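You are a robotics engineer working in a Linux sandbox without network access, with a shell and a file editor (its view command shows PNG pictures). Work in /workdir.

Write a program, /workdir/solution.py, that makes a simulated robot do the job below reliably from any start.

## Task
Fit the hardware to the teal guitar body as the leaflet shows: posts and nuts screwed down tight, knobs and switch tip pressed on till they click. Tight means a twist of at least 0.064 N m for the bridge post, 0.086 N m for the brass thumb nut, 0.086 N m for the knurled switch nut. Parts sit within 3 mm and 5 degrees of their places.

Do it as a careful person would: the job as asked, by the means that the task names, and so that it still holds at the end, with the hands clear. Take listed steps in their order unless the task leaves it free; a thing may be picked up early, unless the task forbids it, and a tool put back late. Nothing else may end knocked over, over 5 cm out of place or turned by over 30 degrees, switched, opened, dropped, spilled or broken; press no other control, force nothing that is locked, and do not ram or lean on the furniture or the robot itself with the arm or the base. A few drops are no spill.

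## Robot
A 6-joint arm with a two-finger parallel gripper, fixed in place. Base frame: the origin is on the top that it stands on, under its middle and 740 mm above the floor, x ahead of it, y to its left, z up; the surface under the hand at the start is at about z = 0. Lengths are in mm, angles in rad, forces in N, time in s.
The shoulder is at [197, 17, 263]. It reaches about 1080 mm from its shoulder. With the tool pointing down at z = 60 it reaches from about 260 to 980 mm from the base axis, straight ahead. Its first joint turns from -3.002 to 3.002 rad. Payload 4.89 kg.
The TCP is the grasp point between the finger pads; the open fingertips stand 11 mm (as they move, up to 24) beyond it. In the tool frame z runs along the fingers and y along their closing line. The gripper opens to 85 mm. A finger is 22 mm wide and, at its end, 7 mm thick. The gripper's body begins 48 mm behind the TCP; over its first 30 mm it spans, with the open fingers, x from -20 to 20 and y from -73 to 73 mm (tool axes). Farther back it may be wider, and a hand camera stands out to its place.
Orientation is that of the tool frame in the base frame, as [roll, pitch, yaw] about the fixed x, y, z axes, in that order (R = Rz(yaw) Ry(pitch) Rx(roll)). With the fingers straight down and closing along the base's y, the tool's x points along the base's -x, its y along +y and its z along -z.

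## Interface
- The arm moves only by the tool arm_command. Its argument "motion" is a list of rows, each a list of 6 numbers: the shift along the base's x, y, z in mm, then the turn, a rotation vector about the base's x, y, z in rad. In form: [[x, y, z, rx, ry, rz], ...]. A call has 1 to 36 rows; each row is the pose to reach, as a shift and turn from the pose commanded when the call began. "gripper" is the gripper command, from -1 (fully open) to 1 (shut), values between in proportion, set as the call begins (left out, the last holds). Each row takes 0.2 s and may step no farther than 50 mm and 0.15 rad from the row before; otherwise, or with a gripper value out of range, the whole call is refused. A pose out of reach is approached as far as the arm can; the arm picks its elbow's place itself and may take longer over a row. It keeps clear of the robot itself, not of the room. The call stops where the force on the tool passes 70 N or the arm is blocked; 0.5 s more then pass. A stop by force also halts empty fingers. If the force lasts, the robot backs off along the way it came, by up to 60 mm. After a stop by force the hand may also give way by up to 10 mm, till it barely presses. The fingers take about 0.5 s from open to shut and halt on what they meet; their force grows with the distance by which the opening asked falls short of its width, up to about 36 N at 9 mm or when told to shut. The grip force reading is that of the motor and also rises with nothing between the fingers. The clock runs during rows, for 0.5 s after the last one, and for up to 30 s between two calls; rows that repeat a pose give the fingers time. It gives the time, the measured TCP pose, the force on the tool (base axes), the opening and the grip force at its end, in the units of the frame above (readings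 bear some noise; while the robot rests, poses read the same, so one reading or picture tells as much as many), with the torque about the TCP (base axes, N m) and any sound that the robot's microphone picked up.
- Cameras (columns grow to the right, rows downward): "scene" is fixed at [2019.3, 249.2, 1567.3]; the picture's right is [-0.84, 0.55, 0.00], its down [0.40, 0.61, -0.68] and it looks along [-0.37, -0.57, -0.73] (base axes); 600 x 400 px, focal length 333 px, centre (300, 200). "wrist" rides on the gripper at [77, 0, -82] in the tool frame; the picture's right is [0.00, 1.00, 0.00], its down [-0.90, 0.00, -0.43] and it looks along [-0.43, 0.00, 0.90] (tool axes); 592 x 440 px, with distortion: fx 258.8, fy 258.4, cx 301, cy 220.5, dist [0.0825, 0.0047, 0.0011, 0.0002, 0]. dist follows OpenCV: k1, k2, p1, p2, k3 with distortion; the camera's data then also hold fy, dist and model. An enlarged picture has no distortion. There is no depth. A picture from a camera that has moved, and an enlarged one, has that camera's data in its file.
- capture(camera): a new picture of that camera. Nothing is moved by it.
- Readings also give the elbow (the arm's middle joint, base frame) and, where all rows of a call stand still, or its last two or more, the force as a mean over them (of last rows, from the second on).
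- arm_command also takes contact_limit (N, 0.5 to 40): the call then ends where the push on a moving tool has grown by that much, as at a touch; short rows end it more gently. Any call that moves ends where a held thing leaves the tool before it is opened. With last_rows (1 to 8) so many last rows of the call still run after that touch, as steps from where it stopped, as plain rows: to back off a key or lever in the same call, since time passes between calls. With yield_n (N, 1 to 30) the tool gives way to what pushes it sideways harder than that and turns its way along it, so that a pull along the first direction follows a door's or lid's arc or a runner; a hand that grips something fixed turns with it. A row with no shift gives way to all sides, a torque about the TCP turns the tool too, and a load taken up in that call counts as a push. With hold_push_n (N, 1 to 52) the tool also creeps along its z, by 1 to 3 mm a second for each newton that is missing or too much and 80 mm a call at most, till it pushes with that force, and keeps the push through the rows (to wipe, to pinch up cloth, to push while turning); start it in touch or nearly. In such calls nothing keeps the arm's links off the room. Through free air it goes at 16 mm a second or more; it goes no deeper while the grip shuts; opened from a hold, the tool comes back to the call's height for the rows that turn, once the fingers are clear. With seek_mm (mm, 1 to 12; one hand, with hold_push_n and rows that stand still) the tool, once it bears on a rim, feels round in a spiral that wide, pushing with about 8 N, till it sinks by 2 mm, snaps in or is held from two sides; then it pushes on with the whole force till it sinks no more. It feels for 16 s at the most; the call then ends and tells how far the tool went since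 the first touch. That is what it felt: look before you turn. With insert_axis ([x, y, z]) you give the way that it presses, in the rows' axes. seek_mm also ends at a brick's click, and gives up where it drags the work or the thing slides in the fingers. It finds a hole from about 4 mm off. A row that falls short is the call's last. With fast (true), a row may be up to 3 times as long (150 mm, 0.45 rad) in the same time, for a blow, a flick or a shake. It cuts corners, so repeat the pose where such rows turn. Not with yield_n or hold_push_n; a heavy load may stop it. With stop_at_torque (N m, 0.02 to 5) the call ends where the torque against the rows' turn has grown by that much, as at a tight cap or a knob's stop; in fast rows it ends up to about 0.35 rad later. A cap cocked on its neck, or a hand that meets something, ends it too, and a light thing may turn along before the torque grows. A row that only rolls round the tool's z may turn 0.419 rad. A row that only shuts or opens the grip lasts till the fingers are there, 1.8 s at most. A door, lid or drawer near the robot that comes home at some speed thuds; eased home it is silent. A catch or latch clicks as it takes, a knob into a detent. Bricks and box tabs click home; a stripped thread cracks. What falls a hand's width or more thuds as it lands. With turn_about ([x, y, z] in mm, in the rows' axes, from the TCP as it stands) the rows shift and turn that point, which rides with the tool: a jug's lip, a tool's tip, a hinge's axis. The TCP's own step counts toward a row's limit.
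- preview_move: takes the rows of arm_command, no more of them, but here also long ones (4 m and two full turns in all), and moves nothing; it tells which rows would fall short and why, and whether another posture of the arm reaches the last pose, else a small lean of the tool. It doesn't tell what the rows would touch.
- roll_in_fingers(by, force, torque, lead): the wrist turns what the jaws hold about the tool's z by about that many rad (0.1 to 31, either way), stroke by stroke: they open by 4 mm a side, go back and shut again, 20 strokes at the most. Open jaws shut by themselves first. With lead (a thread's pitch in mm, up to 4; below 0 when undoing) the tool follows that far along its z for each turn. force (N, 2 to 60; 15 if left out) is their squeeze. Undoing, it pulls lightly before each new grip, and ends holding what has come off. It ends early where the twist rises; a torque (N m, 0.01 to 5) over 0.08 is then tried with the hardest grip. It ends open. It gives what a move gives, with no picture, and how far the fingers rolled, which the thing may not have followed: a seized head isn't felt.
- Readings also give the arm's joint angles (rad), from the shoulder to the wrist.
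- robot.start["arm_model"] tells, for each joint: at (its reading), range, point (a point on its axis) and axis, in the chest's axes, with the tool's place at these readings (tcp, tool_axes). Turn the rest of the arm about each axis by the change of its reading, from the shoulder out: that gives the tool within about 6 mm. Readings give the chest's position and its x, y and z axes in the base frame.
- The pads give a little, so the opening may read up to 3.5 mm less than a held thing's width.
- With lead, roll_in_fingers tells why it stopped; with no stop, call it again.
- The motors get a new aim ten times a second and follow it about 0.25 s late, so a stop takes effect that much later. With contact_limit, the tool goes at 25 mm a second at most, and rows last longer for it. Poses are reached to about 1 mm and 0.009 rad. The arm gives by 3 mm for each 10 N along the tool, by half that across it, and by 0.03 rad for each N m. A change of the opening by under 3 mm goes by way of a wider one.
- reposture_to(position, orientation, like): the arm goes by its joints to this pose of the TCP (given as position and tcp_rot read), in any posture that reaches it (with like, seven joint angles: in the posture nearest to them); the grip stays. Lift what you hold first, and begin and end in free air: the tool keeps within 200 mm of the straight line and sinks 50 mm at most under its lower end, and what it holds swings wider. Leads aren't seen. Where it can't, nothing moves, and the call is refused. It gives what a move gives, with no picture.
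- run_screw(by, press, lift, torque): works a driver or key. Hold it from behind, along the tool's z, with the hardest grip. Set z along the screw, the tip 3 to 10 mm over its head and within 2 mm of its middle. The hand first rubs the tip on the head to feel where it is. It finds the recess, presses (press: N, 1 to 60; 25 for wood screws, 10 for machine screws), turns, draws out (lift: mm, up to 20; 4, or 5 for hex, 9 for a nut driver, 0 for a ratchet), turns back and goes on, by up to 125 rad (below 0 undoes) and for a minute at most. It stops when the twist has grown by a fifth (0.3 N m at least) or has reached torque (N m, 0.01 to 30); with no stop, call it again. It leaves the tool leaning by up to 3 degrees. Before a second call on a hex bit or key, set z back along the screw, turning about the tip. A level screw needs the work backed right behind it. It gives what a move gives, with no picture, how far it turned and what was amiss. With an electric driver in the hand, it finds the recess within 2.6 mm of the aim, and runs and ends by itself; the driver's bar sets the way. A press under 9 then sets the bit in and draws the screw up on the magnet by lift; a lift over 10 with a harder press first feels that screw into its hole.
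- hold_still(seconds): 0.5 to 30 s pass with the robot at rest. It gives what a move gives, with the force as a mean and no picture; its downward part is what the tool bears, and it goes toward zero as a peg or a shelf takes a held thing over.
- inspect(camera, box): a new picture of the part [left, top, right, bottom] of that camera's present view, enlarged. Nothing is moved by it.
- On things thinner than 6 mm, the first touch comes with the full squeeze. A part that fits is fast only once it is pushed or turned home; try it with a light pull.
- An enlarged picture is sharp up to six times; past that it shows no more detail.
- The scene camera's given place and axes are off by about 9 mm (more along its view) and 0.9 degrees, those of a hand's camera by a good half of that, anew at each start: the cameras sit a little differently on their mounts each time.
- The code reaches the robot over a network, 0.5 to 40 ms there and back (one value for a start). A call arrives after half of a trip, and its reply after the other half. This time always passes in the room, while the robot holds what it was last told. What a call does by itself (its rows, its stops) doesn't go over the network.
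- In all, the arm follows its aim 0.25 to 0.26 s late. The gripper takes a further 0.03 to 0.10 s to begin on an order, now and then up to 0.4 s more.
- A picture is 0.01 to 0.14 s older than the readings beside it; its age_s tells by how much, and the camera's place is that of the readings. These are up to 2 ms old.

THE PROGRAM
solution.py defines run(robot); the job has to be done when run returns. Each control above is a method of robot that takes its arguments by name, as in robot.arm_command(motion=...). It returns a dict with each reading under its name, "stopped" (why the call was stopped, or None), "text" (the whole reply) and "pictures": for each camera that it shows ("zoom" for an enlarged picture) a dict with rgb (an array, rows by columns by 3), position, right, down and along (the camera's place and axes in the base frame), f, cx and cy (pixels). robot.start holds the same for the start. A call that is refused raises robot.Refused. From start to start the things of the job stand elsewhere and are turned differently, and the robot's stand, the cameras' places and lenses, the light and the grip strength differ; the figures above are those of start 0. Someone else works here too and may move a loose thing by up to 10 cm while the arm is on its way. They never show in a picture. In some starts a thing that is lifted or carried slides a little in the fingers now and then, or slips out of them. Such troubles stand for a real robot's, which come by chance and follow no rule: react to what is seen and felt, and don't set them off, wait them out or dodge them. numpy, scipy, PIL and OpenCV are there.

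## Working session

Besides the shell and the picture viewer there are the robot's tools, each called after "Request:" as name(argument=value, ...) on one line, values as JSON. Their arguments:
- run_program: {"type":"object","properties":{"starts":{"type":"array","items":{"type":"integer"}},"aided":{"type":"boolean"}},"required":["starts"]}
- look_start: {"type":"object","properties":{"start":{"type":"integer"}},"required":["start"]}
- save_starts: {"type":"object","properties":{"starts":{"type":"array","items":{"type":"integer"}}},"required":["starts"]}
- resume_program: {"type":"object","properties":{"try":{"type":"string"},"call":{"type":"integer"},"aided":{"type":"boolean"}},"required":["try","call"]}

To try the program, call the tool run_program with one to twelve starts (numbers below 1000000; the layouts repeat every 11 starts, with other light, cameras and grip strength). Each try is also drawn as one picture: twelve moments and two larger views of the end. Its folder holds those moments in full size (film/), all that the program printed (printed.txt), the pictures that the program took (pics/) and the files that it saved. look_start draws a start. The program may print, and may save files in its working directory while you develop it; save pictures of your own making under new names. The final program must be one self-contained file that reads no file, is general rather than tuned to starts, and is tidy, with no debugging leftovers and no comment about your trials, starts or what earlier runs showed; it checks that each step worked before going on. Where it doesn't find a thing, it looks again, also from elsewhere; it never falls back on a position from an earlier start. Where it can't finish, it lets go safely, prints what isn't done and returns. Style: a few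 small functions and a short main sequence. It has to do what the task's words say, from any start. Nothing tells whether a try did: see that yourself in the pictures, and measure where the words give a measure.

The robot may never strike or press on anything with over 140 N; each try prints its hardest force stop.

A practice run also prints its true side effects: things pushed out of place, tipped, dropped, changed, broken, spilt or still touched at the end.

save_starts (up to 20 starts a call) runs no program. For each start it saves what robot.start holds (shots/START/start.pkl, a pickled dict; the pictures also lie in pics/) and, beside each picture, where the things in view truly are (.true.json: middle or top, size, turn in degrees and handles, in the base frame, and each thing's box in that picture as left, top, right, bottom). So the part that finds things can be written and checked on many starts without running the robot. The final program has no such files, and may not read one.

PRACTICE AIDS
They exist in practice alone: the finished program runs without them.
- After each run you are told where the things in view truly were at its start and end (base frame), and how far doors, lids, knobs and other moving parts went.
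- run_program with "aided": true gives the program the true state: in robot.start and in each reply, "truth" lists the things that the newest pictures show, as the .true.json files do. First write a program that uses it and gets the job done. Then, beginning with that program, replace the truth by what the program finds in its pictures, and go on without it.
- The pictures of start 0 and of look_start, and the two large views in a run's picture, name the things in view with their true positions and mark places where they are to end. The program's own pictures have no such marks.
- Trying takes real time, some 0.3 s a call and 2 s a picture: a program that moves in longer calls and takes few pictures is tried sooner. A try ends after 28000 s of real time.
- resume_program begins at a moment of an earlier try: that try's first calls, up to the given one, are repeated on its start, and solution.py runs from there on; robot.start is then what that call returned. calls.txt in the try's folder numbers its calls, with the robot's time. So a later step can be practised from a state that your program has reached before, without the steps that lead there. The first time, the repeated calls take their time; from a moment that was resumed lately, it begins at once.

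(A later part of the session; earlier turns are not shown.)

```bash
cd /workdir && ls && wc -l src/*.py && cat build.py && cat hook.py
```

```text
bd.sh
build.py
cal0.pkl
cal0.py
cal1.pkl
cal1.py
cl.py
cl2.py
d8.py
det.pkl
det.py
det2.py
det3.py
devlib.py
drop.py
dv.sh
e1.py
e2.py
e3.py
e30.py
e31.py
e40.py
e41.py
fb.py
fb2.py
h0.py
h0.txt
hc.py
hd.py
hook.py
hs.py
hs1.py
ih.py
ik.py
lf.py
lg.py
m2.py
m3.py
m4.py
m5.py
meas.py
mkset.py
mont.py
ms.py
ms2.py
ms3.py
o1.txt
o2.txt
ortho.py
ov.py
ov2.py
pairs.pkl
ped.py
pics
plotlay.py
pp.sh
pr.sh
rad.py
runs
sec.py
set021.pkl
shots
show.py
slips.py
solution.py
src
src_v020
src_v021
src_v027
start0
sv.py
sv021.pkl
sv2.py
t1.py
t2.py
tb.py
tn.py
tr.py
truth.pkl
v
vt.py
vw.py
  283 src/a_shapes.py
  195 src/b_vision.py
  217 src/c_arm.py
   74 src/d_body.py
  159 src/e_bench.py
  116 src/f_pick.py
  210 src/g_place.py
 1254 total
import sys,glob,re
src=''.join(open(f).read().rstrip('\n')+'\n\n\n' for f in sorted(glob.glob('/workdir/src/*.py'))).rstrip('\n')+'\n'
if sys.argv[1]=='final':
    src=''.join(l for l in src.splitlines(True) if not l.rstrip().endswith('# dev'))
else:
    only=sys.argv[2] if len(sys.argv)>2 else 'range(20)'
    src+='\n\n'+open('/workdir/hook.py').read()+f'\ndef _wanted(seat): return [s is seat for s in SEATS].index(True) in {only}\n'
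open('/workdir/solution.py','w').write(src)


# ======== development hooks
import pickle as _pk, time as _tm
np.set_printoptions(precision=2,suppress=True,linewidth=200)
_LOG=[]
_shoot=Arm.shoot
def _shoot2(self,point,span):
    rob=self.robot
    class W:
        def inspect(s,**k):
            s.r=rob.inspect(**k); return s.r
    self.robot=w=W()
    try: shot=_shoot(self,point,span)
    finally: self.robot=rob
    p=dict(w.r['pictures']['zoom']); p['rgb']=cv2.imencode('.png',p['rgb'])[1]
    import sys
    f=sys._getframe(1); tag=f.f_code.co_name+'<'+f.f_back.f_code.co_name
    _LOG.append(dict(pic=p,hand=self.pose.copy(),mount=self.mount.copy(),point=np.array(point),span=span,truth=w.r.get('truth'),tag=tag,clock=self.reply['clock'],width=self.width))
    shot.idx=len(_LOG)-1
    return shot
Arm.shoot=_shoot2
_run=run
def run(robot):
    try: _run(robot)
    finally:
        _pk.dump(_LOG,open('log.pkl','wb')); print('\n'*1+'.'*3000)
_STD={'clock','position','tcp_rot','ft_force','mean force','wrist_torque','grip_width','grip_force','joint angles','elbow','chest position','chest axes',"joints allow a turn about the tool's z of",'fingers rolled','strokes','stopped','stops so far','hardest press of base, trunk or arm so far'}
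_note=Arm.note
def _note2(self,reply):
    _note(self,reply)
    if reply.get('clock',0)>0:
        for l in reply['text'].splitlines():
            if l.split(':')[0] not in _STD and 'force on the tool changed' not in l: print('   >>',reply['clock'],l[:150])
Arm.note=_note2
_CMD=[]
_command=Arm.command
def _command2(self,poses,**o):
    aim=self.aim.copy()
    try: _command(self,poses,**o)
    finally: _CMD.append(dict(aim=aim,goal=poses[-1].copy(),pose=self.pose.copy(),stopped=self.stopped,opt=o,clock=self.reply['clock'],width=self.width,force=np.array(self.reply['ft_force']),joints=self.reply['joint angles'],elbow=self.reply['elbow']))
Arm.command=_command2
_run2=run
def run(robot):
    try: _run2(robot)
    finally: _pk.dump(_CMD,open('cmd.pkl','wb'))
def _last_look(arm,bench):
    arm.look(carry(bench.body,(40,-20,TOP)),330,420,(1.5,0))
_install=install
def install(arm,bench,seat):
    if not _wanted(seat): return
    print('=====',seat.kind.name,seat.at,arm.reply['clock'])
    try: return _install(arm,bench,seat)
    except Trouble as t: print('FAILED',t)
    except Exception:
        import traceback; print('FAILED',traceback.format_exc()); back_off(arm,seat.kind)
```

```bash
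cd /workdir && cat src/a_shapes.py src/b_vision.py
```

```text
"""Fit the hardware to the teal guitar body, in the order of the leaflet.

Every thing is known by its edges. The hand camera is calibrated on the body, the loose parts are
looked for around it, and each part is measured before it is gripped, in the fingers and on its seat.
Lengths are in mm, angles in rad, poses are 4 x 4 matrices. The hand's frame has its origin at the TCP,
z up along the fingers, y along their closing line and the camera on its -x side.
"""
from collections import Counter
from contextlib import suppress
from dataclasses import dataclass
from itertools import product
from operator import attrgetter

import cv2
import numpy as np
from numpy.linalg import inv, norm
from scipy.ndimage import maximum_filter1d
from scipy.optimize import least_squares
from scipy.spatial.transform import Rotation

X, Y, Z, ROLL, PITCH, YAW = range(6)
FLAT = (X, Y, YAW)


class Trouble(Exception):
    """A step did not work."""


# ---------------------------------------------------------------- geometry

def frame(at=(0, 0, 0), yaw=0.0, tilt=0.0, roll=0.0):
    pose = np.eye(4)
    pose[:3, :3] = Rotation.from_euler("ZYX", [yaw, tilt, roll]).as_matrix()
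    pose[:3, 3] = at
    return pose


def nudge(change):
    """The pose of a shift and a rotation vector."""
    pose = frame(change[:3])
    pose[:3, :3] = Rotation.from_rotvec(change[3:]).as_matrix()
    return pose


def change_of(pose):
    return np.r_[pose[:3, 3], Rotation.from_matrix(pose[:3, :3]).as_rotvec()]


def carry(pose, points):
    return np.asarray(points) @ pose[:3, :3].T + pose[:3, 3]


def raised(pose, by):
    return frame((0, 0, by)) @ pose


def shifted(pose, change):
    """A pose after a shift and turn along level axes that have its place and heading."""
    level = frame(pose[:3, 3], yaw_of(pose))
    return level @ nudge(change) @ inv(level) @ pose


def yaw_of(pose):
    return np.arctan2(-pose[0, 1], pose[1, 1])


def tilt_of(pose):
    return np.arctan2(-pose[2, 0], pose[2, 2])


def wrap(angle, period=2 * np.pi):
    return (angle + period / 2) % period - period / 2


# ---------------------------------------------------------------- the things

# An edge point is a row: place, outward normal, and when it shows. A RIM always shows, a FOOT
# where its wall faces the camera, and SKIN where the line of sight grazes it.
RIM, FOOT, SKIN = range(3)


def trace(corners, z, shows=RIM):
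    """Edge points spread evenly along a closed level polygon that runs anticlockwise."""
    corners = np.vstack([corners, corners[:1]])
    run = np.r_[0, np.cumsum(norm(np.diff(corners, axis=0), axis=1))]
    count = int(np.clip(run[-1], 24, 300))
    steps = (np.arange(count) + 0.5) * run[-1] / count
    xy = np.c_[np.interp(steps, run, corners[:, 0]), np.interp(steps, run, corners[:, 1])]
    ahead = np.roll(xy, -1, axis=0) - np.roll(xy, 1, axis=0)
    normal = ahead[:, ::-1] * (1, -1) / norm(ahead, axis=1, keepdims=True)
    return np.c_[xy, np.full(count, z), normal, np.zeros(count), np.full(count, shows)]


def slab(half_x, half_y, corner, z, at=(0, 0), shows=RIM):
    turn = (np.arange(96) + 0.5) * np.pi / 48
    way = np.c_[np.cos(turn), np.sin(turn)]
    return trace(way * corner + np.sign(way) * (half_x - corner, half_y - corner) + at, z, shows)


def circle(radius, z, at=(0, 0), shows=RIM):
    return slab(radius, radius, radius, z, at, shows)


def wall(radius, bottom, top, stretch=0.0):
    """The skin of an upright cylinder whose halves stand so far from the middle."""
    turn, z = (a.ravel() for a in np.meshgrid(np.radians(np.arange(1, 360, 4)), np.arange(bottom + 0.5, top)))
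    way = np.c_[np.cos(turn), np.sin(turn)]
    return np.c_[radius * way + np.sign(way) * (stretch, 0), z, way, np.zeros(len(z)), np.full(len(z), SKIN)]


def dome(radius, z):
    """The skin of a half ball that stands at height z."""
    rise, turn = (np.arange(1200) + 0.5) / 1200, np.arange(1200) * np.pi * (3 - np.sqrt(5))
    ball = np.c_[np.sqrt(1 - rise ** 2)[:, None] * np.c_[np.cos(turn), np.sin(turn)], rise]
    return np.c_[ball * radius + (0, 0, z), ball, np.full(1200, SKIN)]


def poles(rows):
    return [circle(2.35, 22, (x, y)) for x in range(-25, 26, 10) for y in rows]


@dataclass(eq=False)
class Kind:
    """A kind of thing. Its frame stands in the middle of its underside, x along its length."""
    name: str
    size: tuple             # length, width, height
    face: float             # height of the face by which it is recognised
    edges: np.ndarray
    paint: np.ndarray       # points that have its hue
    hue: str = "plain"
    grip: float = 0.0       # height of the fingertips when they hold it
    rest: float = 0.0       # height at which it waits on its holder
    drums: tuple = ()       # the cylinders that it is made of, the widest first: radius, bottom, top
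    topples: tuple = ()     # the angles from upright at which it can come to lie

    def __post_init__(self):
        length, width, height = self.size
        self.round, self.stretch = length == width, (length - width) / 2
        self.free = (X, Y) if self.round else FLAT
        self.turns = np.radians(np.arange(0, 360, 15 if self.round else 180))     # some that leave it the same
        bold = np.vstack([loop for loop in self.edges if self.round or len(loop) > 24])
        bold = bold[(bold[:, 6] == RIM) & (abs(bold[:, 2] - self.face) < 2.5)]
        self.sketch = bold if len(bold) else circle(self.size[0] / 2, self.face)
        self.edges, self.paint = np.vstack(self.edges), self.paint[:, :3]
        ends = [slab(radius + self.stretch, radius, radius, z) for radius, *ends in self.drums for z in ends]
        self.outline = np.vstack([self.edges[self.edges[:, 6] != FOOT], *ends, *(wall(*drum, self.stretch) for drum in self.drums)])
        rim = slab(length / 2, width / 2, width / 2 if self.round else 1, 0)[::2, :3]
        self.hull = np.vstack([rim, rim + (0, 0, height)])


POST = Kind("bridge post", (18, 18, 30), 18, [circle(8.4, 18), circle(1.1, 30), circle(8.9, 12.3, shows=FOOT)],
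            circle(5.5, 18), grip=12.9, rest=4, drums=((9, 12, 18), (4, 0, 12), (2, 18, 30)), topples=(1.17, 1.57, 2.1))
THUMB_NUT = Kind("brass thumb nut", (16, 16, 10), 10, [circle(7.3, 10), circle(3.75, 10), circle(7.9, 0.5, shows=FOOT)],
                 circle(5.5, 10), "brass", grip=4, rest=16, drums=((8, 0, 10),), topples=(1.57,))
TAILPIECE = Kind("tailpiece", (101, 19, 12), 11.5,
                 [slab(49.8, 8.8, 8.8, 11.2), circle(3.43, 12, (-41, 0)), circle(3.43, 12, (41, 0))],
                 slab(30, 4, 1, 12), grip=2.5, drums=((9.5, 0, 11.5),), topples=(1.57,))
BRIDGE = Kind("saddle bridge", (88, 13, 12.5), 9.3,
              [slab(43.5, 6.42, 6.42, 9.2), circle(2.42, 9.4, (-37, 0)), circle(2.42, 9.4, (37, 0))],
              slab(41, 5, 5, 9.3), grip=2, drums=((6.5, 0, 9.2),), topples=(1.57, 3.14))
JACK_CUP = Kind("jack cup", (29, 29, 25.4), 25, [circle(3.25, 24.2), circle(9, 24.2), circle(9.95, 25.4),
                                                 circle(13.45, 25.4), circle(14.4, 24.4, shows=FOOT)],
                circle(6, 24), grip=15.5, drums=((14.5, 20, 25.4), (10.7, 0, 20)), topples=(1.38, 3.14))
DISC = Kind("switch disc", (33, 33, 2), 2, [circle(16.4, 2), circle(6.45, 2)], circle(11, 2), grip=-6, rest=20)
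SWITCH_NUT = Kind("switch nut", (20, 20, 8), 8, [circle(9.3, 8), circle(6.75, 8), circle(9.9, 0.4, shows=FOOT)],
                  circle(8, 8), grip=2.6, rest=12, drums=((10, 0, 8),), topples=(1.57,))
TIP = Kind("switch tip", (9, 9, 17), 12.5, [dome(4.5, 12.5), wall(4.5, 0, 12.5), circle(4.3, 0.3, shows=FOOT)],
           circle(2, 14), "orange", grip=4, rest=12, drums=((4.5, 0, 12.5),), topples=(1.57,))
KNOB = Kind("control knob", (24, 24, 16), 16, [circle(7.85, 16.1), circle(11.75, 0.4, shows=FOOT)],
            circle(9.3, 14), grip=4, drums=((12, 0, 16),), topples=(1.57, 3.14))
SILVER_PICKUP = Kind("silver pickup", (70, 38, 22), 21.5, [slab(34.4, 18.4, 2.5, 21)] + poles((-9.4, 9.4)),
                     slab(30, 14.5, 1, 21.5), grip=11.5)
BLACK_PICKUP = Kind("black pickup", (70, 38, 22), 21.5, [slab(34.7, 18.8, 2.9, 20.1)] + poles((-9.4, 9.4)),
                    slab(30, 14.5, 1, 21.5), grip=11.5)
SLIM_PICKUP = Kind("slim white pickup", (70, 18, 22), 21.5, [slab(34.65, 8.7, 7.9, 21.5)] + poles((0,)),
                   slab(28, 5, 1, 21.5), grip=11.5, drums=((9, 0, 21.3),), topples=(1.57, 3.14))
WIDE_RING = Kind("wide pickup ring", (88, 46, 7), 7, [slab(43.6, 22.9, 2.9, 7), slab(35.6, 19.6, 3.1, 7)]
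                 + [circle(1.3, 7, at) for at in product((-40, 40), (-17, 17))], slab(38, 21.2, 1, 7), grip=1.5)
SLIM_RING = Kind("slim pickup ring", (88, 26, 7), 7, [slab(43.6, 12.95, 2.9, 7), slab(35.6, 9.65, 6.1, 7)]
                 + [circle(1.3, 7, (x, 0)) for x in (-40, 40)], slab(38, 11.2, 1, 7), grip=1.5)
POST_HOLDER = Kind("post holder", (176, 48, 16), 16, [slab(87.5, 23.5, 4, 15.7)], slab(80, 18, 2, 16), "wood")
SWITCH_HOLDER = Kind("switch parts holder", (140, 48, 12), 12, [slab(69.5, 23.5, 4, 11.7)], slab(64, 20, 2, 12), "wood")
HOLDER_OF = {POST: POST_HOLDER, THUMB_NUT: POST_HOLDER, DISC: SWITCH_HOLDER, SWITCH_NUT: SWITCH_HOLDER, TIP: SWITCH_HOLDER}

# The body's frame stands on the table under the middle of the two bushings, x toward the neck.
TOP = 42.0
BUSHINGS = [(0, 37), (0, -37)]
STUDS = [(-46, 41), (-46, -41)]
POTS = [(-86, -104), (-34, -118), (18, -106), (65, -82)]
JACK, SWITCH = (-114, -52), (186, 80)
CAVITIES = [(50, 0), (105, 0), (160, 0)]
OUTLINE = np.array([
    (-130, -118), (-114, -134), (-104, -140), (-82, -151), (-57, -156), (-22, -156), (2, -152), (32, -140),
    (80, -113), (106, -104), (120, -104), (136, -106), (186, -124), (199, -125), (212, -122), (224, -113),
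    (230, -101), (231, -93), (225, -62), (228, -52), (231, -46), (241, -36), (254, -29), (254, 35), (253, 54),
    (248, 74), (243, 87), (234, 100), (218, 113), (197, 120), (176, 120), (124, 105), (102, 104), (80, 109),
    (16, 140), (-24, 151), (-55, 151), (-74, 148), (-94, 140), (-109, 130), (-116, 124), (-126, 110), (-130, 98),
    (-132, 78), (-126, 46), (-124, 23), (-132, 2), (-151, -35), (-154, -47), (-154, -73), (-144, -99)], np.float32)
MARKS = {
    **{at: np.vstack([circle(6.4, 44, at), circle(4.26, 44, at)]) for at in BUSHINGS},
    **{at: np.vstack([circle(6.38, 45.9, at), circle(2, 64, at)]) for at in STUDS},
    **{at: np.vstack([circle(7.3, 42.55, at), circle(2, 56.2, at)]) for at in POTS},
    JACK: circle(11.2, TOP, JACK),
    SWITCH: np.vstack([circle(5, 52, SWITCH), circle(1.1, 68.7, SWITCH), circle(6, 51, SWITCH, FOOT)]),
    CAVITIES[0]: slab(19.55, 35.55, 3.2, TOP, CAVITIES[0]),
    CAVITIES[1]: slab(9.55, 35.55, 6.2, TOP, CAVITIES[1]),
    CAVITIES[2]: slab(19.55, 35.55, 3.2, TOP, CAVITIES[2]),
}
BODY = Kind("guitar body", (410, 309, TOP), TOP, [trace(OUTLINE, TOP)] + [MARKS[at][::2] for at in CAVITIES + [JACK]],
            trace(0.85 * OUTLINE, TOP), "teal")
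LEAFLET = Kind("leaflet", (420, 297, 2), 0, [slab(210, 148.5, 1, 0)], slab(205, 143.5, 1, 0))
LEAN = nudge(np.array([0, 0, 0, 1.1, 0, 0])) @ frame((0, 148.5, 0))    # the leaflet, from the middle of its lower edge


@dataclass(eq=False)
class Thing:
    kind: Kind
    pose: np.ndarray
    merit: float = 0.0

    @property
    def middle(self):
        return carry(self.pose, (0, 0, self.kind.size[2] / 2))

    @property
    def top(self):
        return carry(self.pose, self.kind.hull)[:, 2].max()

    @property
    def bottom(self):
        return carry(self.pose, self.kind.hull if self.upright else self.kind.outline[:, :3])[:, 2].min()

    @property
    def upright(self):
        return self.pose[2, 2] > 0.8

    @property
    def aimless(self):
        return self.kind.round and abs(self.pose[2, 2]) > 0.9

    def moved(self, middle):
        return Thing(self.kind, frame(middle - self.middle) @ self.pose)

    def turned(self, yaw):
        about = frame(self.middle)
        return Thing(self.kind, about @ frame(yaw=yaw) @ inv(about) @ self.pose)

    def beside(self, points):
        """How far each of the points is from its sides."""
        local, (length, width, _) = carry(inv(self.pose), points)[:, :2], self.kind.size
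        if self.kind is BODY:
            return np.array([max(-cv2.pointPolygonTest(OUTLINE, tuple(point), True), 0) for point in local])
        if self.kind.round:
            return np.maximum(norm(local, axis=1) - width / 2, 0)
        return norm(np.maximum(abs(local) - (length / 2, width / 2), 0), axis=1)

    def gaps(self, points):
        """How far each of the points is from it."""
        return np.hypot(self.beside(points), np.maximum(carry(inv(self.pose), points)[:, 2] - self.kind.size[2], 0))

    def overlaps(self, other):
        return any(a.beside(carry(b.pose, b.kind.paint)).min() == 0 for a, b in ((self, other), (other, self)))

    def shows_in(self, shot):
        return shot.covers(shot.pixels(carry(self.pose, self.kind.paint))).all()


merit = attrgetter("merit")


def lying(kind, point, pitch=0.0):
    """A thing that lies on a point of a level floor, toppled by the pitch."""
    fall = frame(point, tilt=-pitch) if kind.round else frame(point, roll=pitch)
    thing = Thing(kind, fall @ frame((0, 0, -kind.size[2] / 2)))
    return Thing(kind, raised(thing.pose, point[2] - thing.bottom))


def peg(at, width, top):
    return Thing(Kind("peg", (width, width, top), top, [circle(width / 2, top)], circle(width / 2, top)), frame((*at, 0)))


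PEGS = [*(peg(at, 13, 44) for at in BUSHINGS), *(peg(at, 5, 64) for at in STUDS), *(peg(at, 5, 56.2) for at in POTS),
        peg(SWITCH, 12, 52), peg(SWITCH, 3, 68.7)]
# ---------------------------------------------------------------- seeing

class Shot:
    """A picture without distortion, and the pose of the camera that took it."""

    def __init__(self, picture, pose):
        self.rgb = cv2.GaussianBlur(picture["rgb"].astype(np.float32), (0, 0), 0.7)
        self.f, self.centre = picture["f"], np.array([picture["cx"], picture["cy"]])
        self.pose = pose
        self.clear = np.pad(np.ones(np.array(self.rgb.shape[:2]) - 8, np.uint8), 4)
        some = self.rgb[::4, ::4].reshape(-1, 3)
        pale = some[(np.ptp(some, axis=1) < 0.25 * some.max(axis=1)) & (some.max(axis=1) > 40)]
        self.grey = np.median(pale, axis=0) if len(pale) > 100 else np.full(3, 128.0)

    def pixels(self, points):
        seen = (points - self.pose[:3, 3]) @ self.pose[:3, :3]
        return seen[..., :2] / np.maximum(seen[..., 2:], 1.0) * self.f + self.centre

    def behind(self, points, z):
        """The points at a height that the camera sees in line with the given ones."""
        rays = points - self.pose[:3, 3]
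        return points + rays * (z - points[..., 2:]) / rays[..., 2:]

    def hide(self, points):
        """Leave out what lies behind a convex thing."""
        cv2.fillConvexPoly(self.clear, cv2.convexHull(self.pixels(points).clip(-9999, 9999).astype(np.int32)), 0)

    def covers(self, pixels):
        column, row = np.moveaxis(np.clip(pixels, 0, np.array(self.clear.shape[::-1]) - 1).astype(int), -1, 0)
        return self.clear[row, column] > 0

    def sample(self, pixels):
        return cv2.remap(self.rgb, pixels.astype(np.float32), None, cv2.INTER_CUBIC, borderMode=cv2.BORDER_REPLICATE)


def unhidden(thing, shot):
    """The edges by which a thing is known. Of a toppled one, those that it does not hide itself."""
    kind = thing.kind
    if thing.upright:
        return kind.edges
    sight = carry(inv(thing.pose), shot.pose[:3, 3]) - (0, 0, kind.size[2] / 2)
    sight /= norm(sight)
    edges = kind.outline[(kind.outline[:, 6] != SKIN) | (abs(kind.outline[:, 3:6] @ sight) < 0.2)]
    probes = edges[:, None, :3] + np.outer((0.7, 1.5, 3, 6, 12), sight)
    out, z = norm(probes[..., :2], axis=2), probes[..., 2]
    return edges[~np.any([(out < radius - 0.5) & (z > bottom) & (z < top - 0.2) for radius, bottom, top in kind.drums], axis=(0, 2))]


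def showing(edges, pose, shot):
    """The edge points that the camera can see, and the direction of the edge at each."""
    sight = carry(inv(pose), shot.pose[:3, 3]) - edges[:, :3]
    sight /= norm(sight, axis=1, keepdims=True)
    facing, shows = (sight * edges[:, 3:6]).sum(axis=1), edges[:, 6]
    along = np.cross(edges[:, 3:6], np.where(shows[:, None] == SKIN, sight, (0, 0, 1)))
    grazed = abs(facing) < np.where(edges[:, 5] == 0, np.radians(2) * norm(sight[:, :2], axis=1), 0.03)
    keep = (shows == RIM) | (shows == FOOT) & (facing > 0.05) | (shows == SKIN) & grazed
    return edges[keep, :3], along[keep]


def edge_gaps(shot, points, along, window):
    """For each point: its normal in the picture, and how far along it, in pixels, the nearest strong edge
    lies (NaN for none). Also the pixels to a mm."""
    at = shot.pixels(points)
    normal = (shot.pixels(points + 0.01 * along) - at)[:, ::-1] * (1, -1)
    normal /= norm(normal, axis=1, keepdims=True) + 1e-12
    scale = shot.f / np.median((points - shot.pose[:3, 3]) @ shot.pose[:3, 2])
    reach = max(window * scale, 1.5)
    steps = np.arange(-np.ceil(reach) - 1, np.ceil(reach) + 1.1, 0.5)
    sideways = normal[:, None, ::-1] * (1, -1)
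    line = at[:, None] + steps[:, None] * normal[:, None]
    profile = sum(shot.sample(line + k * sideways) for k in (-1, 0, 1)) / 3
    slope, steps = norm(profile[:, 2:] - profile[:, :-2], axis=2), steps[1:-1]
    before, peak, after = slope[:, :-2], slope[:, 1:-1], slope[:, 2:]
    weight = peak * (peak >= before) * (peak > after) * np.exp(-0.5 * (steps[1:-1] / reach) ** 2)
    top = np.arange(len(at)), weight.argmax(axis=1)
    bend = np.minimum(before[top] - 2 * peak[top] + after[top], -1e-6)
    gap = steps[1:-1][top[1]] + 0.25 * (before[top] - after[top]) / bend
    return normal, np.where((weight[top] > 2.5) & shot.covers(at), gap, np.nan), scale


def misfit(shot, edges, pose, axes, reach):
    """How far the edges of the picture lie from those of the pose, in pixels, how that changes along each
    of the level axes, and what gap is too large to trust."""
    points, along = showing(edges, pose, shot)
    normal, gap, scale = edge_gaps(shot, carry(pose, points), along @ pose[:3, :3].T, reach)
    good = np.isfinite(gap)
    here, *there = (shot.pixels(carry(shifted(pose, 0.01 * axis), points[good])) for axis in (np.zeros(6), *axes))
    slopes = ((there - here) * normal[good]).sum(axis=2).T / 0.01
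    return gap[good], slopes, np.full(good.sum(), max(0.3 * reach * scale, 0.5))


def fit_views(views, pose, free, window, trust):
    """Move the pose along its free axes till, in each view (a picture and the edges to expect in it), the edges
    lie on those of the picture, which may be up to `window` mm off. Where the pictures leave it open, the pose
    stays within about `trust` mm of the guess. Returns the pose and the share of the edges that is borne out."""
    axes, moved = np.diag([1, 1, 1, 0.03, 0.03, 0.03])[list(free)], np.zeros(len(free))
    for reach in [*np.geomspace(window, 0.3, 6), 0.3, 0.3]:
        gap, slopes, doubt = map(np.concatenate, zip(*(misfit(*view, pose, axes, reach) for view in views)))
        if len(gap) < 8:
            return pose, 0.0
        step, hold = np.zeros(len(free)), (2 / trust) ** 2
        for _ in range(6):
            weight = 1 / (1 + ((gap - slopes @ step) / doubt) ** 2)
            step = np.linalg.solve(slopes.T * weight @ slopes + hold * np.eye(len(free)),
                                   slopes.T @ (weight * gap) - hold * moved)
        pose, moved = shifted(pose, step @ axes), moved + step
    return pose, min(support(*view, pose) for view in views)


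def fit(shot, edges, pose, free=FLAT, window=1.5, trust=3.0):
    return fit_views([(shot, edges)], pose, free, window, trust)


def best(fits):
    return max(fits, key=lambda found: found[1])


def support(shot, edges, pose):
    """The share of the edges in view that the picture bears out. Ends count as much as sides."""
    points, along = showing(edges, pose, shot)
    points, is_end = carry(pose, points), abs(along[:, 1]) > abs(along[:, 0])
    _, gap, scale = edge_gaps(shot, points, along @ pose[:3, :3].T, 0.8)
    inside, met = shot.covers(shot.pixels(points)), abs(gap) < max(0.25 * scale, 0.8)
    return np.mean([met[group].sum() / max(inside[group].sum(), min(0.4 * group.sum(), 50), 1) for group in (is_end, ~is_end)])


def grain(image):
    """The direction of the edges in an image, with the angle doubled and the strength capped."""
    across, down = cv2.Sobel(image, -1, 1, 0, scale=1 / 8), cv2.Sobel(image, -1, 0, 1, scale=1 / 8)
    xx, yy, xy = ((a * b).sum(axis=2) for a, b in ((across, across), (down, down), (across, down)))
    return cv2.GaussianBlur(np.dstack([xx - yy, 2 * xy]) / (xx + yy + 30)[..., None], (0, 0), 0.8)


def shadow(thing, shot, height):
    """The bold edges of a thing as the camera sees them on a level: their places and directions."""
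    points, along = showing(thing.kind.sketch if thing.upright else unhidden(thing, shot), thing.pose, shot)
    here, ahead = shot.behind(carry(thing.pose, np.array([points, points + 0.1 * along])), height)[..., :2]
    return here, np.arctan2(*(ahead - here).T[::-1])


def search(shot, guesses, reach, step, count=1):
    """The best rough places of a thing that lies like one of the guesses, but up to `reach` mm off."""
    middle = carry(guesses[0].pose, (0, 0, guesses[0].kind.face)) if guesses[0].upright else guesses[0].middle
    shadows = [shadow(guess, shot, middle[2]) for guess in guesses]
    radius = int(max(abs(places - middle[:2]).max() for places, _ in shadows) / step) + 2
    line = np.arange(-int(reach / step) - radius, int(reach / step) + radius + 1) * step
    pixels = shot.pixels(middle + np.dstack([*np.meshgrid(line, line), np.zeros((len(line), len(line)))]))
    picture = grain(shot.sample(pixels)) * shot.covers(pixels)[..., None].astype(np.float32)
    scores = []
    for places, angles in shadows:
        column, row = np.round((places - middle[:2]) / step).astype(int).T + radius
        stencil = np.zeros((2 * radius + 1, 2 * radius + 1, 2), np.float32)
        np.add.at(stencil, (row, column), -np.c_[np.cos(2 * angles), np.sin(2 * angles)] / len(angles))
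        scores.append(cv2.matchTemplate(picture, stencil, cv2.TM_CCORR))
    score, which = np.max(scores, axis=0), np.argmax(scores, axis=0)
    found = []
    for _ in range(count):
        row, column = np.unravel_index(score.argmax(), score.shape)
        guess, shift = guesses[which[row, column]], frame((line[column + radius], line[row + radius], 0))
        found.append(Thing(guess.kind, shift @ guess.pose, float(score[row, column])))
        cv2.circle(score, (int(column), int(row)), int(0.6 * guess.kind.size[1] / step), -1, -1)
    return found


def locate(shot, guess, reach, turn=10):
    """A thing as it shows in a close picture, up to `reach` mm and `turn` degrees from the guess.
    Its merit is over 1 where it is truly there."""
    kind, free = guess.kind, (X, Y) if guess.aimless else FLAT
    yaws = [0] if guess.aimless else np.radians(np.arange(-turn, turn + 1, 5 if kind.round else 2))
    rough = search(shot, [guess.turned(yaw) for yaw in yaws], reach, 0.3 if kind.round else 0.7)[0]
    pose, share = best(fit(shot, unhidden(rough, shot), rough.pose, free, window) for window in (0.7, 1.5))
    return Thing(kind, pose, rough.merit + share)


def colours(shot, pose, points):
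    """The colours at points of a thing, as shares of the picture's grey."""
    return shot.sample(shot.pixels(carry(pose, points))[None])[0].clip(1) / shot.grey


def hues(rgb):
    red, green, blue = rgb.T
    return np.select([red < 0.75 * green, red > 1.7 * green, green > 1.75 * blue, red > 1.5 * blue],
                     ["teal", "orange", "brass", "wood"], "plain")


def painted(shot, kind, pose):
    """The share of a thing at this pose that has the kind's hue. A black pickup's poles outshine its face."""
    paint = colours(shot, pose, kind.paint)
    if kind in (SILVER_PICKUP, BLACK_PICKUP):
        shine = colours(shot, pose, [pole[:, :3].mean(axis=0) for pole in poles((-9.4, 9.4))])
        if (np.median(shine) > 1.15 * np.median(paint)) != (kind is BLACK_PICKUP):
            return 0.0
    return np.mean(hues(paint) == kind.hue)
```

```bash
cd /workdir && cat src/c_arm.py src/d_body.py
```

```text
# ---------------------------------------------------------------- moving

TOOL = np.diag([-1.0, 1.0, -1.0, 1.0])      # the tool's axes in the hand's frame
CRUISE = 150.0                              # a height of the TCP at which the hand clears everything


def finger_reach(width):
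    """How far the fingertips stand beyond the TCP at an opening."""
    return np.sqrt(57.15 ** 2 - (width / 2 - 6) ** 2) - 32.85


def finger_hulls(width):
    """Points on the outside of each finger and of each finger's links, at an opening."""
    finger = [(0, 0), (3.5, 0), (7, 0), (7, 8), (13, 9), (13, 20), (13, 33), (0, 38)]
    links = [(0, 38), (13, 33), (36, 40), (45, 65), (0, 65)]
    return [np.array([(x, side * (width / 2 + out), z - finger_reach(width))
                      for x in np.linspace(-half, half, 5) for out, z in profile])
            for side in (-1, 1) for profile, half in ((finger, 11), (links, 19))]


def hand_hull(width):
    """Points on the outside of the fingers, the palm and the camera."""
    palm = [circle(38, z)[::16, :3] for z in (78, 100, 130)]
    return np.vstack(finger_hulls(width) + palm + [list(product((-95, -60), (-30, 0, 30), (66, 100)))])


class Arm:
    """The robot in terms of hand poses.

    Its joints move in notches of most of a mm. So `aim`, the pose that it is told to hold, is averaged over
    the readings after short moves, while `pose` is where the hand is."""

    def __init__(self, robot):
        self.robot, self.leaflet, self.rear = robot, None, np.zeros(3)
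        self.load, self.clicked = 0.0, False    # the width of what it holds, and whether that has clicked home
        self.note(robot.start)
        self.lens = robot.start["pictures"]["wrist"]
        camera = frame(self.lens["position"])
        camera[:3, :3] = Rotation.from_matrix(np.c_[self.lens["right"], self.lens["down"], self.lens["along"]]).as_matrix()
        self.mount = inv(self.pose) @ camera
        self.axis = np.array(robot.start["arm_model"]["point"][0][:2]) + robot.start["chest position"][:2]

    def note(self, reply):
        self.pose = frame(reply["position"])
        self.pose[:3, :3] = Rotation.from_euler("xyz", reply["tcp_rot"]).as_matrix() @ TOOL[:3, :3]
        self.aim, self.readings = self.pose, 1
        self.width, self.stopped, self.text = reply["grip_width"], reply.get("stopped"), reply["text"]
        self.push = reply.get("mean force", reply["ft_force"])[2]
        self.clicked = (self.clicked or "snap" in self.text) and "heard: pop" not in self.text
        self.reply = reply  # dev

    def command(self, poses, **options):
        short, readings = norm(poses[-1][:3, 3] - self.aim[:3, 3]) < 20, self.readings
        self.note(self.robot.arm_command(motion=self.rows(poses), **options))
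        miss = change_of(inv(poses[-1]) @ self.pose)
        if short and not self.stopped and norm(miss[:3]) < 2.5:
            self.readings = min(readings + 1, 4)
            self.aim = poses[-1] @ nudge(miss / self.readings)
        if self.width < self.load - 4:
            self.load = 0.0
            raise Trouble("it slipped out of the fingers")

    def rows(self, poses):
        """The poses as shifts and turns from the aim. A turn goes on past half a circle."""
        rows, last = [], np.zeros(3)
        for pose in poses:
            turn = Rotation.from_matrix(pose[:3, :3] @ self.aim[:3, :3].T).as_rotvec()
            if norm(turn - last) > np.pi:
                turn *= 1 - 2 * np.pi / norm(turn)
            rows.append(np.r_[pose[:3, 3] - self.aim[:3, 3], turn].tolist())
            last = turn
        return rows

    def bearing(self, point):
        return np.arctan2(point[1] - self.axis[1], point[0] - self.axis[0])

    def posture(self, pose):
        """The angle of the last joint at a pose, and points along the arm from the wrist to the shoulder."""
        centre, shoulder = carry(pose, (0, 0, 242)), np.r_[self.axis, 263]
        turn = self.bearing(centre) - np.arcsin(134 / max(norm(centre[:2] - self.axis), 134))
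        out, side, up = frame(yaw=turn)[:3, :3].T
        back = np.cross(pose[:3, 2], side)
        wrist = centre + 100 * back / norm(back)
        span = wrist - 134 * side - shoulder
        rise = np.arctan2(span[2], span @ out) + np.arccos(min((425 ** 2 - 392 ** 2 + span @ span) / (850 * norm(span)), 1))
        elbow = shoulder + 425 * (np.cos(rise) * out + np.sin(rise) * up)
        corners = np.array([centre, wrist, wrist - 140 * side, elbow, elbow + 138 * side, shoulder + 138 * side])
        return np.arctan2(-back @ pose[:3, 1], -back @ pose[:3, 0]), np.linspace(corners[:-1], corners[1:], 12).reshape(-1, 3)

    def clearance(self, pose):
        """How far the arm stays at a pose from what lies on the table, the wall to its rear and the leaflet."""
        links = self.posture(pose)[1]
        spare = [links[:, 2].min() - 130, 98 - (links @ self.rear).max()]
        if self.leaflet:
            hand = carry(pose, [(0, 0, 30), (0, 0, 90), (-60, 0, 90), (0, 0, 140), (0, 0, 190)])
            spare += [*(self.leaflet.gaps(hand) - (25, 50, 50, 50, 50)), self.leaflet.gaps(links).min() - 58]
        return min(spare)

    def polar(self, pose):
        """Bearing, radius, height, yaw from the bearing (as the last joint has to turn), tilt and roll."""
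        bearing, last_joint = self.bearing(pose[:3, 3]), self.posture(pose)[0]
        yaw, tilt, roll = Rotation.from_matrix(pose[:3, :3]).as_euler("ZYX")
        return np.array([bearing, norm(pose[:2, 3] - self.axis), pose[2, 3], wrap(yaw - bearing + last_joint) - last_joint,
                         tilt, roll])

    def path(self, poses, step=40.0):
        """Poses in short steps through the given ones, swinging round the robot's axis."""
        between, start = [], self.polar(self.aim)
        for pose in poses:
            change = self.polar(pose) - start
            way = np.hypot(change[0] * max(start[1], start[1] + change[1]), norm(change[1:3]))
            count = int(max(way / step, norm([change[0] + change[3], *change[4:]]) / 0.12)) + 1
            for share in np.arange(1, count) / count:
                bearing, radius, z, yaw, tilt, roll = start + share * change
                at = self.axis + radius * np.array([np.cos(bearing), np.sin(bearing)])
                between.append(frame((*at, z), bearing + yaw, tilt, roll))
            between.append(pose)
            start = start + change
        return between

    def outward(self, pose, by):
        return frame(by * frame(yaw=self.bearing(pose[:3, 3]))[:3, 0]) @ pose

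    def reaches(self, poses):
        steps = self.path(poses)
        if min(map(self.clearance, steps)) < min(0, self.clearance(self.aim)) - 2 or abs(self.posture(steps[-1])[0]) > 2.95:
            return False
        chosen = [steps[k] for k in np.unique(np.linspace(0, len(steps) - 1, 35).astype(int))[:-1]] + steps[-2:]
        try:
            return "short" not in self.robot.preview_move(motion=self.rows(chosen))["text"]
        except self.robot.Refused:
            return False

    def eased(self, pose):
        """A pose moved along its radius to where the arm is neither cramped nor stretched."""
        hand, wrist = norm(carry(pose, [(0, 0, 0), (0, 0, 242)])[:, :2] - self.axis, axis=1)
        return self.outward(pose, max(340 - min(hand, wrist), 0) - max(wrist - 780, 0))

    def travel(self, goal, then=None, lower=None):
        """Go to a pose over everything that lies between, but only if the arm could go on from there to the pose
        `then`. `lower` brings the way down. Returns whether it went."""
        height = max(CRUISE, min(self.aim[2, 3], goal[2, 3]))
        start, end = (raised(pose, max(height - pose[2, 3], 0)) for pose in (self.aim, goal))
        ways, easy = [[start, end]], [self.eased(start), self.eased(end)]
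        if not np.allclose(easy, ways[0]):
            ways += [[start, *easy, end], [*easy, end], easy]
        beyond = [] if then is None else [raised(self.outward(then, -3), by) for by in (0, 15)]
        for way in [lower(way) for way in ways[:2] if lower] + [way + [goal] for way in ways]:
            if self.reaches(way + beyond):
                self.move(*way)
                return True
        return False

    def move(self, *poses, step=40.0):
        """Go through free air and come to rest."""
        steps = self.path(poses, step)
        while steps:
            some, steps = steps[:22], steps[22:]
            self.command(some + some[-1:] * 3)
            if self.stopped or "out of reach" in self.text:
                raise Trouble(f"a move ended early ({self.stopped or 'out of reach'})")

    def settle(self, goal, stops):
        """Come down to a pose with so many stops on the last mm, which average out the notches."""
        for k in reversed(range(stops)):
            self.move(raised(goal, 1.7 * k))

    def sink(self, goal, force, step):
        """Go down to a pose in steps of this length, or till the push has grown by the force.
        Returns how far above the pose the hand has ended."""
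        steps = self.path([goal], max(step, norm(self.aim[:3, 3] - goal[:3, 3]) / 30))
        self.command(steps + [goal] * 2, contact_limit=force)
        return self.pose[2, 3] - goal[2, 3]

    def creep(self, goal, within):
        """Edge toward a nearby pose till the hand is that close to it."""
        for _ in range(4):
            if norm(self.pose[:3, 3] - goal[:3, 3]) > within and self.push < 3:
                self.move(goal)

    def feel(self, force):
        """Feel round for the way down, then push with the force."""
        self.command([self.aim] * 4, hold_push_n=force, seek_mm=3, insert_axis=[0, 0, -1])

    def lift(self, by, step=10.0):
        self.move(raised(self.aim, by), step=step)

    def grip(self, width):
        """Set the fingers to an opening. Any push is taken off first."""
        if width and self.push > 4:
            self.lift(0.25 * self.push)
        aim, readings, self.load = self.aim, self.readings, 0.0
        self.command([aim] * 4, gripper=1 - 2 * min(width, 85) / 85)
        self.aim, self.readings = aim, readings

    def shoot(self, point, span):
        """An enlarged picture, `span` mm wide, about a point."""
        camera, lens = self.pose @ self.mount, self.lens
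        seen = carry(inv(camera), point)
        ray = seen[:2] / seen[2]
        middle = np.array([lens["cx"], lens["cy"]]) + lens["f"] * ray * (1 + lens.get("dist", [0])[0] * ray @ ray)
        size = np.array(lens["rgb"].shape[1::-1], float)
        half = size / 2 * np.clip(span * lens["f"] / seen[2] / size[0], 1 / 6, 0.98)
        middle = np.clip(middle, half, size - half)
        box = np.r_[middle - half, middle + half].tolist()
        shot = Shot(self.robot.inspect(camera="wrist", box=box)["pictures"]["zoom"], camera)
        for points in finger_hulls(self.width):
            shot.hide(carry(self.pose, points))
        return shot

    def look(self, point, distance, span, turns=(0.0,), tilts=(0.2, 0.5, -0.1, 0.8, -0.35)):
        """A picture of a point from as nearly above as the arm allows; None where it is out of reach."""
        for turn, tilt in product(turns, tilts):
            pose = frame(point, self.bearing(point) + turn, tilt) @ frame(distance * np.array([-0.2, 0, 0.98]))
            if self.travel(pose @ frame(-self.mount[:3, 3])):
                return self.shoot(point, span)
        return None
# ---------------------------------------------------------------- the body and the camera's mount

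def find_body(arm):
    """The rough pose of the body, from high views all round the robot."""
    arm.lift(420 - arm.pose[2, 3], 40)
    near = sorted(np.radians([-50, 25]), key=lambda bearing: abs(bearing - arm.bearing(arm.pose[:3, 3])))
    for bearing in [*near, *np.radians([-15, -80, 65, 100])]:
        spot = np.r_[arm.axis + 500 * np.array([np.cos(bearing), np.sin(bearing)]), TOP]
        shot = arm.look(spot, 480, 2000)
        if shot is None:
            continue
        guesses = [Thing(BODY, frame((*spot[:2], 0), yaw)) for yaw in np.radians(np.arange(0, 360, 2))]
        for body in search(shot, guesses, 330, 4.0, 2):
            if body.merit > 0.42 and painted(shot, BODY, body.pose) > 0.7:
                return body.pose
    raise Trouble("the guitar body was not found")


def find_leaflet(arm, body):
    """The leaflet, which stands behind the body: the place at which its lower rim outshines what lies outside it."""
    shot = arm.look(carry(body, (40, 130, 0)), 500, 2000)
    if shot is None:
        raise Trouble("the leaflet's place is out of reach")
    rim = LEAFLET.edges[LEAFLET.edges[:, 1] < 0][::3]
    shifts = np.array(list(product(range(-200, 280, 6), range(100, 400, 5), [0])))
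    found = []
    for yaw in np.radians(np.arange(-44, 45, 2)):
        inside, outside = (shot.pixels(carry(body, carry(frame(yaw=yaw) @ LEAN, rim[:, :3] + by * rim[:, 3:6]) + shifts[:, None]))
                           for by in (-4, 5))
        contrast = ((shot.sample(inside) - shot.sample(outside)).min(axis=2) * shot.covers(inside)).mean(axis=1)
        found.append(Thing(LEAFLET, body @ frame(shifts[contrast.argmax()], yaw) @ LEAN, contrast.max() / shot.grey.mean()))
    return max(found, key=merit)


def sight_body(shot, guess, edges):
    """The pose at which the body shows in a picture, though the camera's place may be well off."""
    turns = np.radians(np.arange(-4, 4.1, 1))
    rough = [search(shot, [Thing(BODY, guess @ frame((0, 0, z), yaw)) for yaw in turns], 25, 1.2)[0] for z in range(-12, 13, 4)]
    pose, _ = fit(shot, BODY.edges, max(rough, key=merit).pose, range(6), 3.0, 10.0)
    return fit(shot, edges, pose, range(6), 2.0, 10.0)


def calibrate(arm, body):
    """Find where the camera truly sits on the hand, from views of the body's marks at several turns and
    tilts of the hand. Returns the body's pose."""
    edges, views = np.vstack(list(MARKS.values())), []
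    for turn, tilt in ((0, 0.2), (0, 0.8), (1.5, 0.7), (2.3, 0.0), (-1.5, 0.7), (-1.5, -0.15), (-2.9, 0.5), (0, -0.15)):
        shot = arm.look(carry(body, (15, -25, TOP)), 215, 270, (turn,), (tilt,))
        if shot is None:
            continue
        pose, share = sight_body(shot, body, edges)
        if share > 0.55:
            points = edges[shot.covers(shot.pixels(carry(pose, edges[:, :3]))), :3][::10]
            views.append((shot, arm.pose, points, shot.pixels(carry(pose, points))))
            body = frame(pose[:3, 3], yaw_of(pose)) if len(views) == 1 else body
    if len(views) < 5:
        raise Trouble("the body's marks were not seen from enough sides")

    def unpack(change):
        return arm.mount @ nudge(change[:6]), body @ frame(change[6:9], change[9])

    def misses(change):
        mount, pose = unpack(change)
        for shot, hand, _, _ in views:
            shot.pose = hand @ mount
        return np.concatenate([shot.pixels(carry(pose, points)) - seen for shot, _, points, seen in views]).ravel()

    result = least_squares(misses, np.zeros(10), loss="soft_l1", x_scale="jac")
    if np.median(abs(result.fun)) > 1.0:
        raise Trouble("the views of the body do not agree")
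    arm.mount, body = unpack(result.x)
    return body
```

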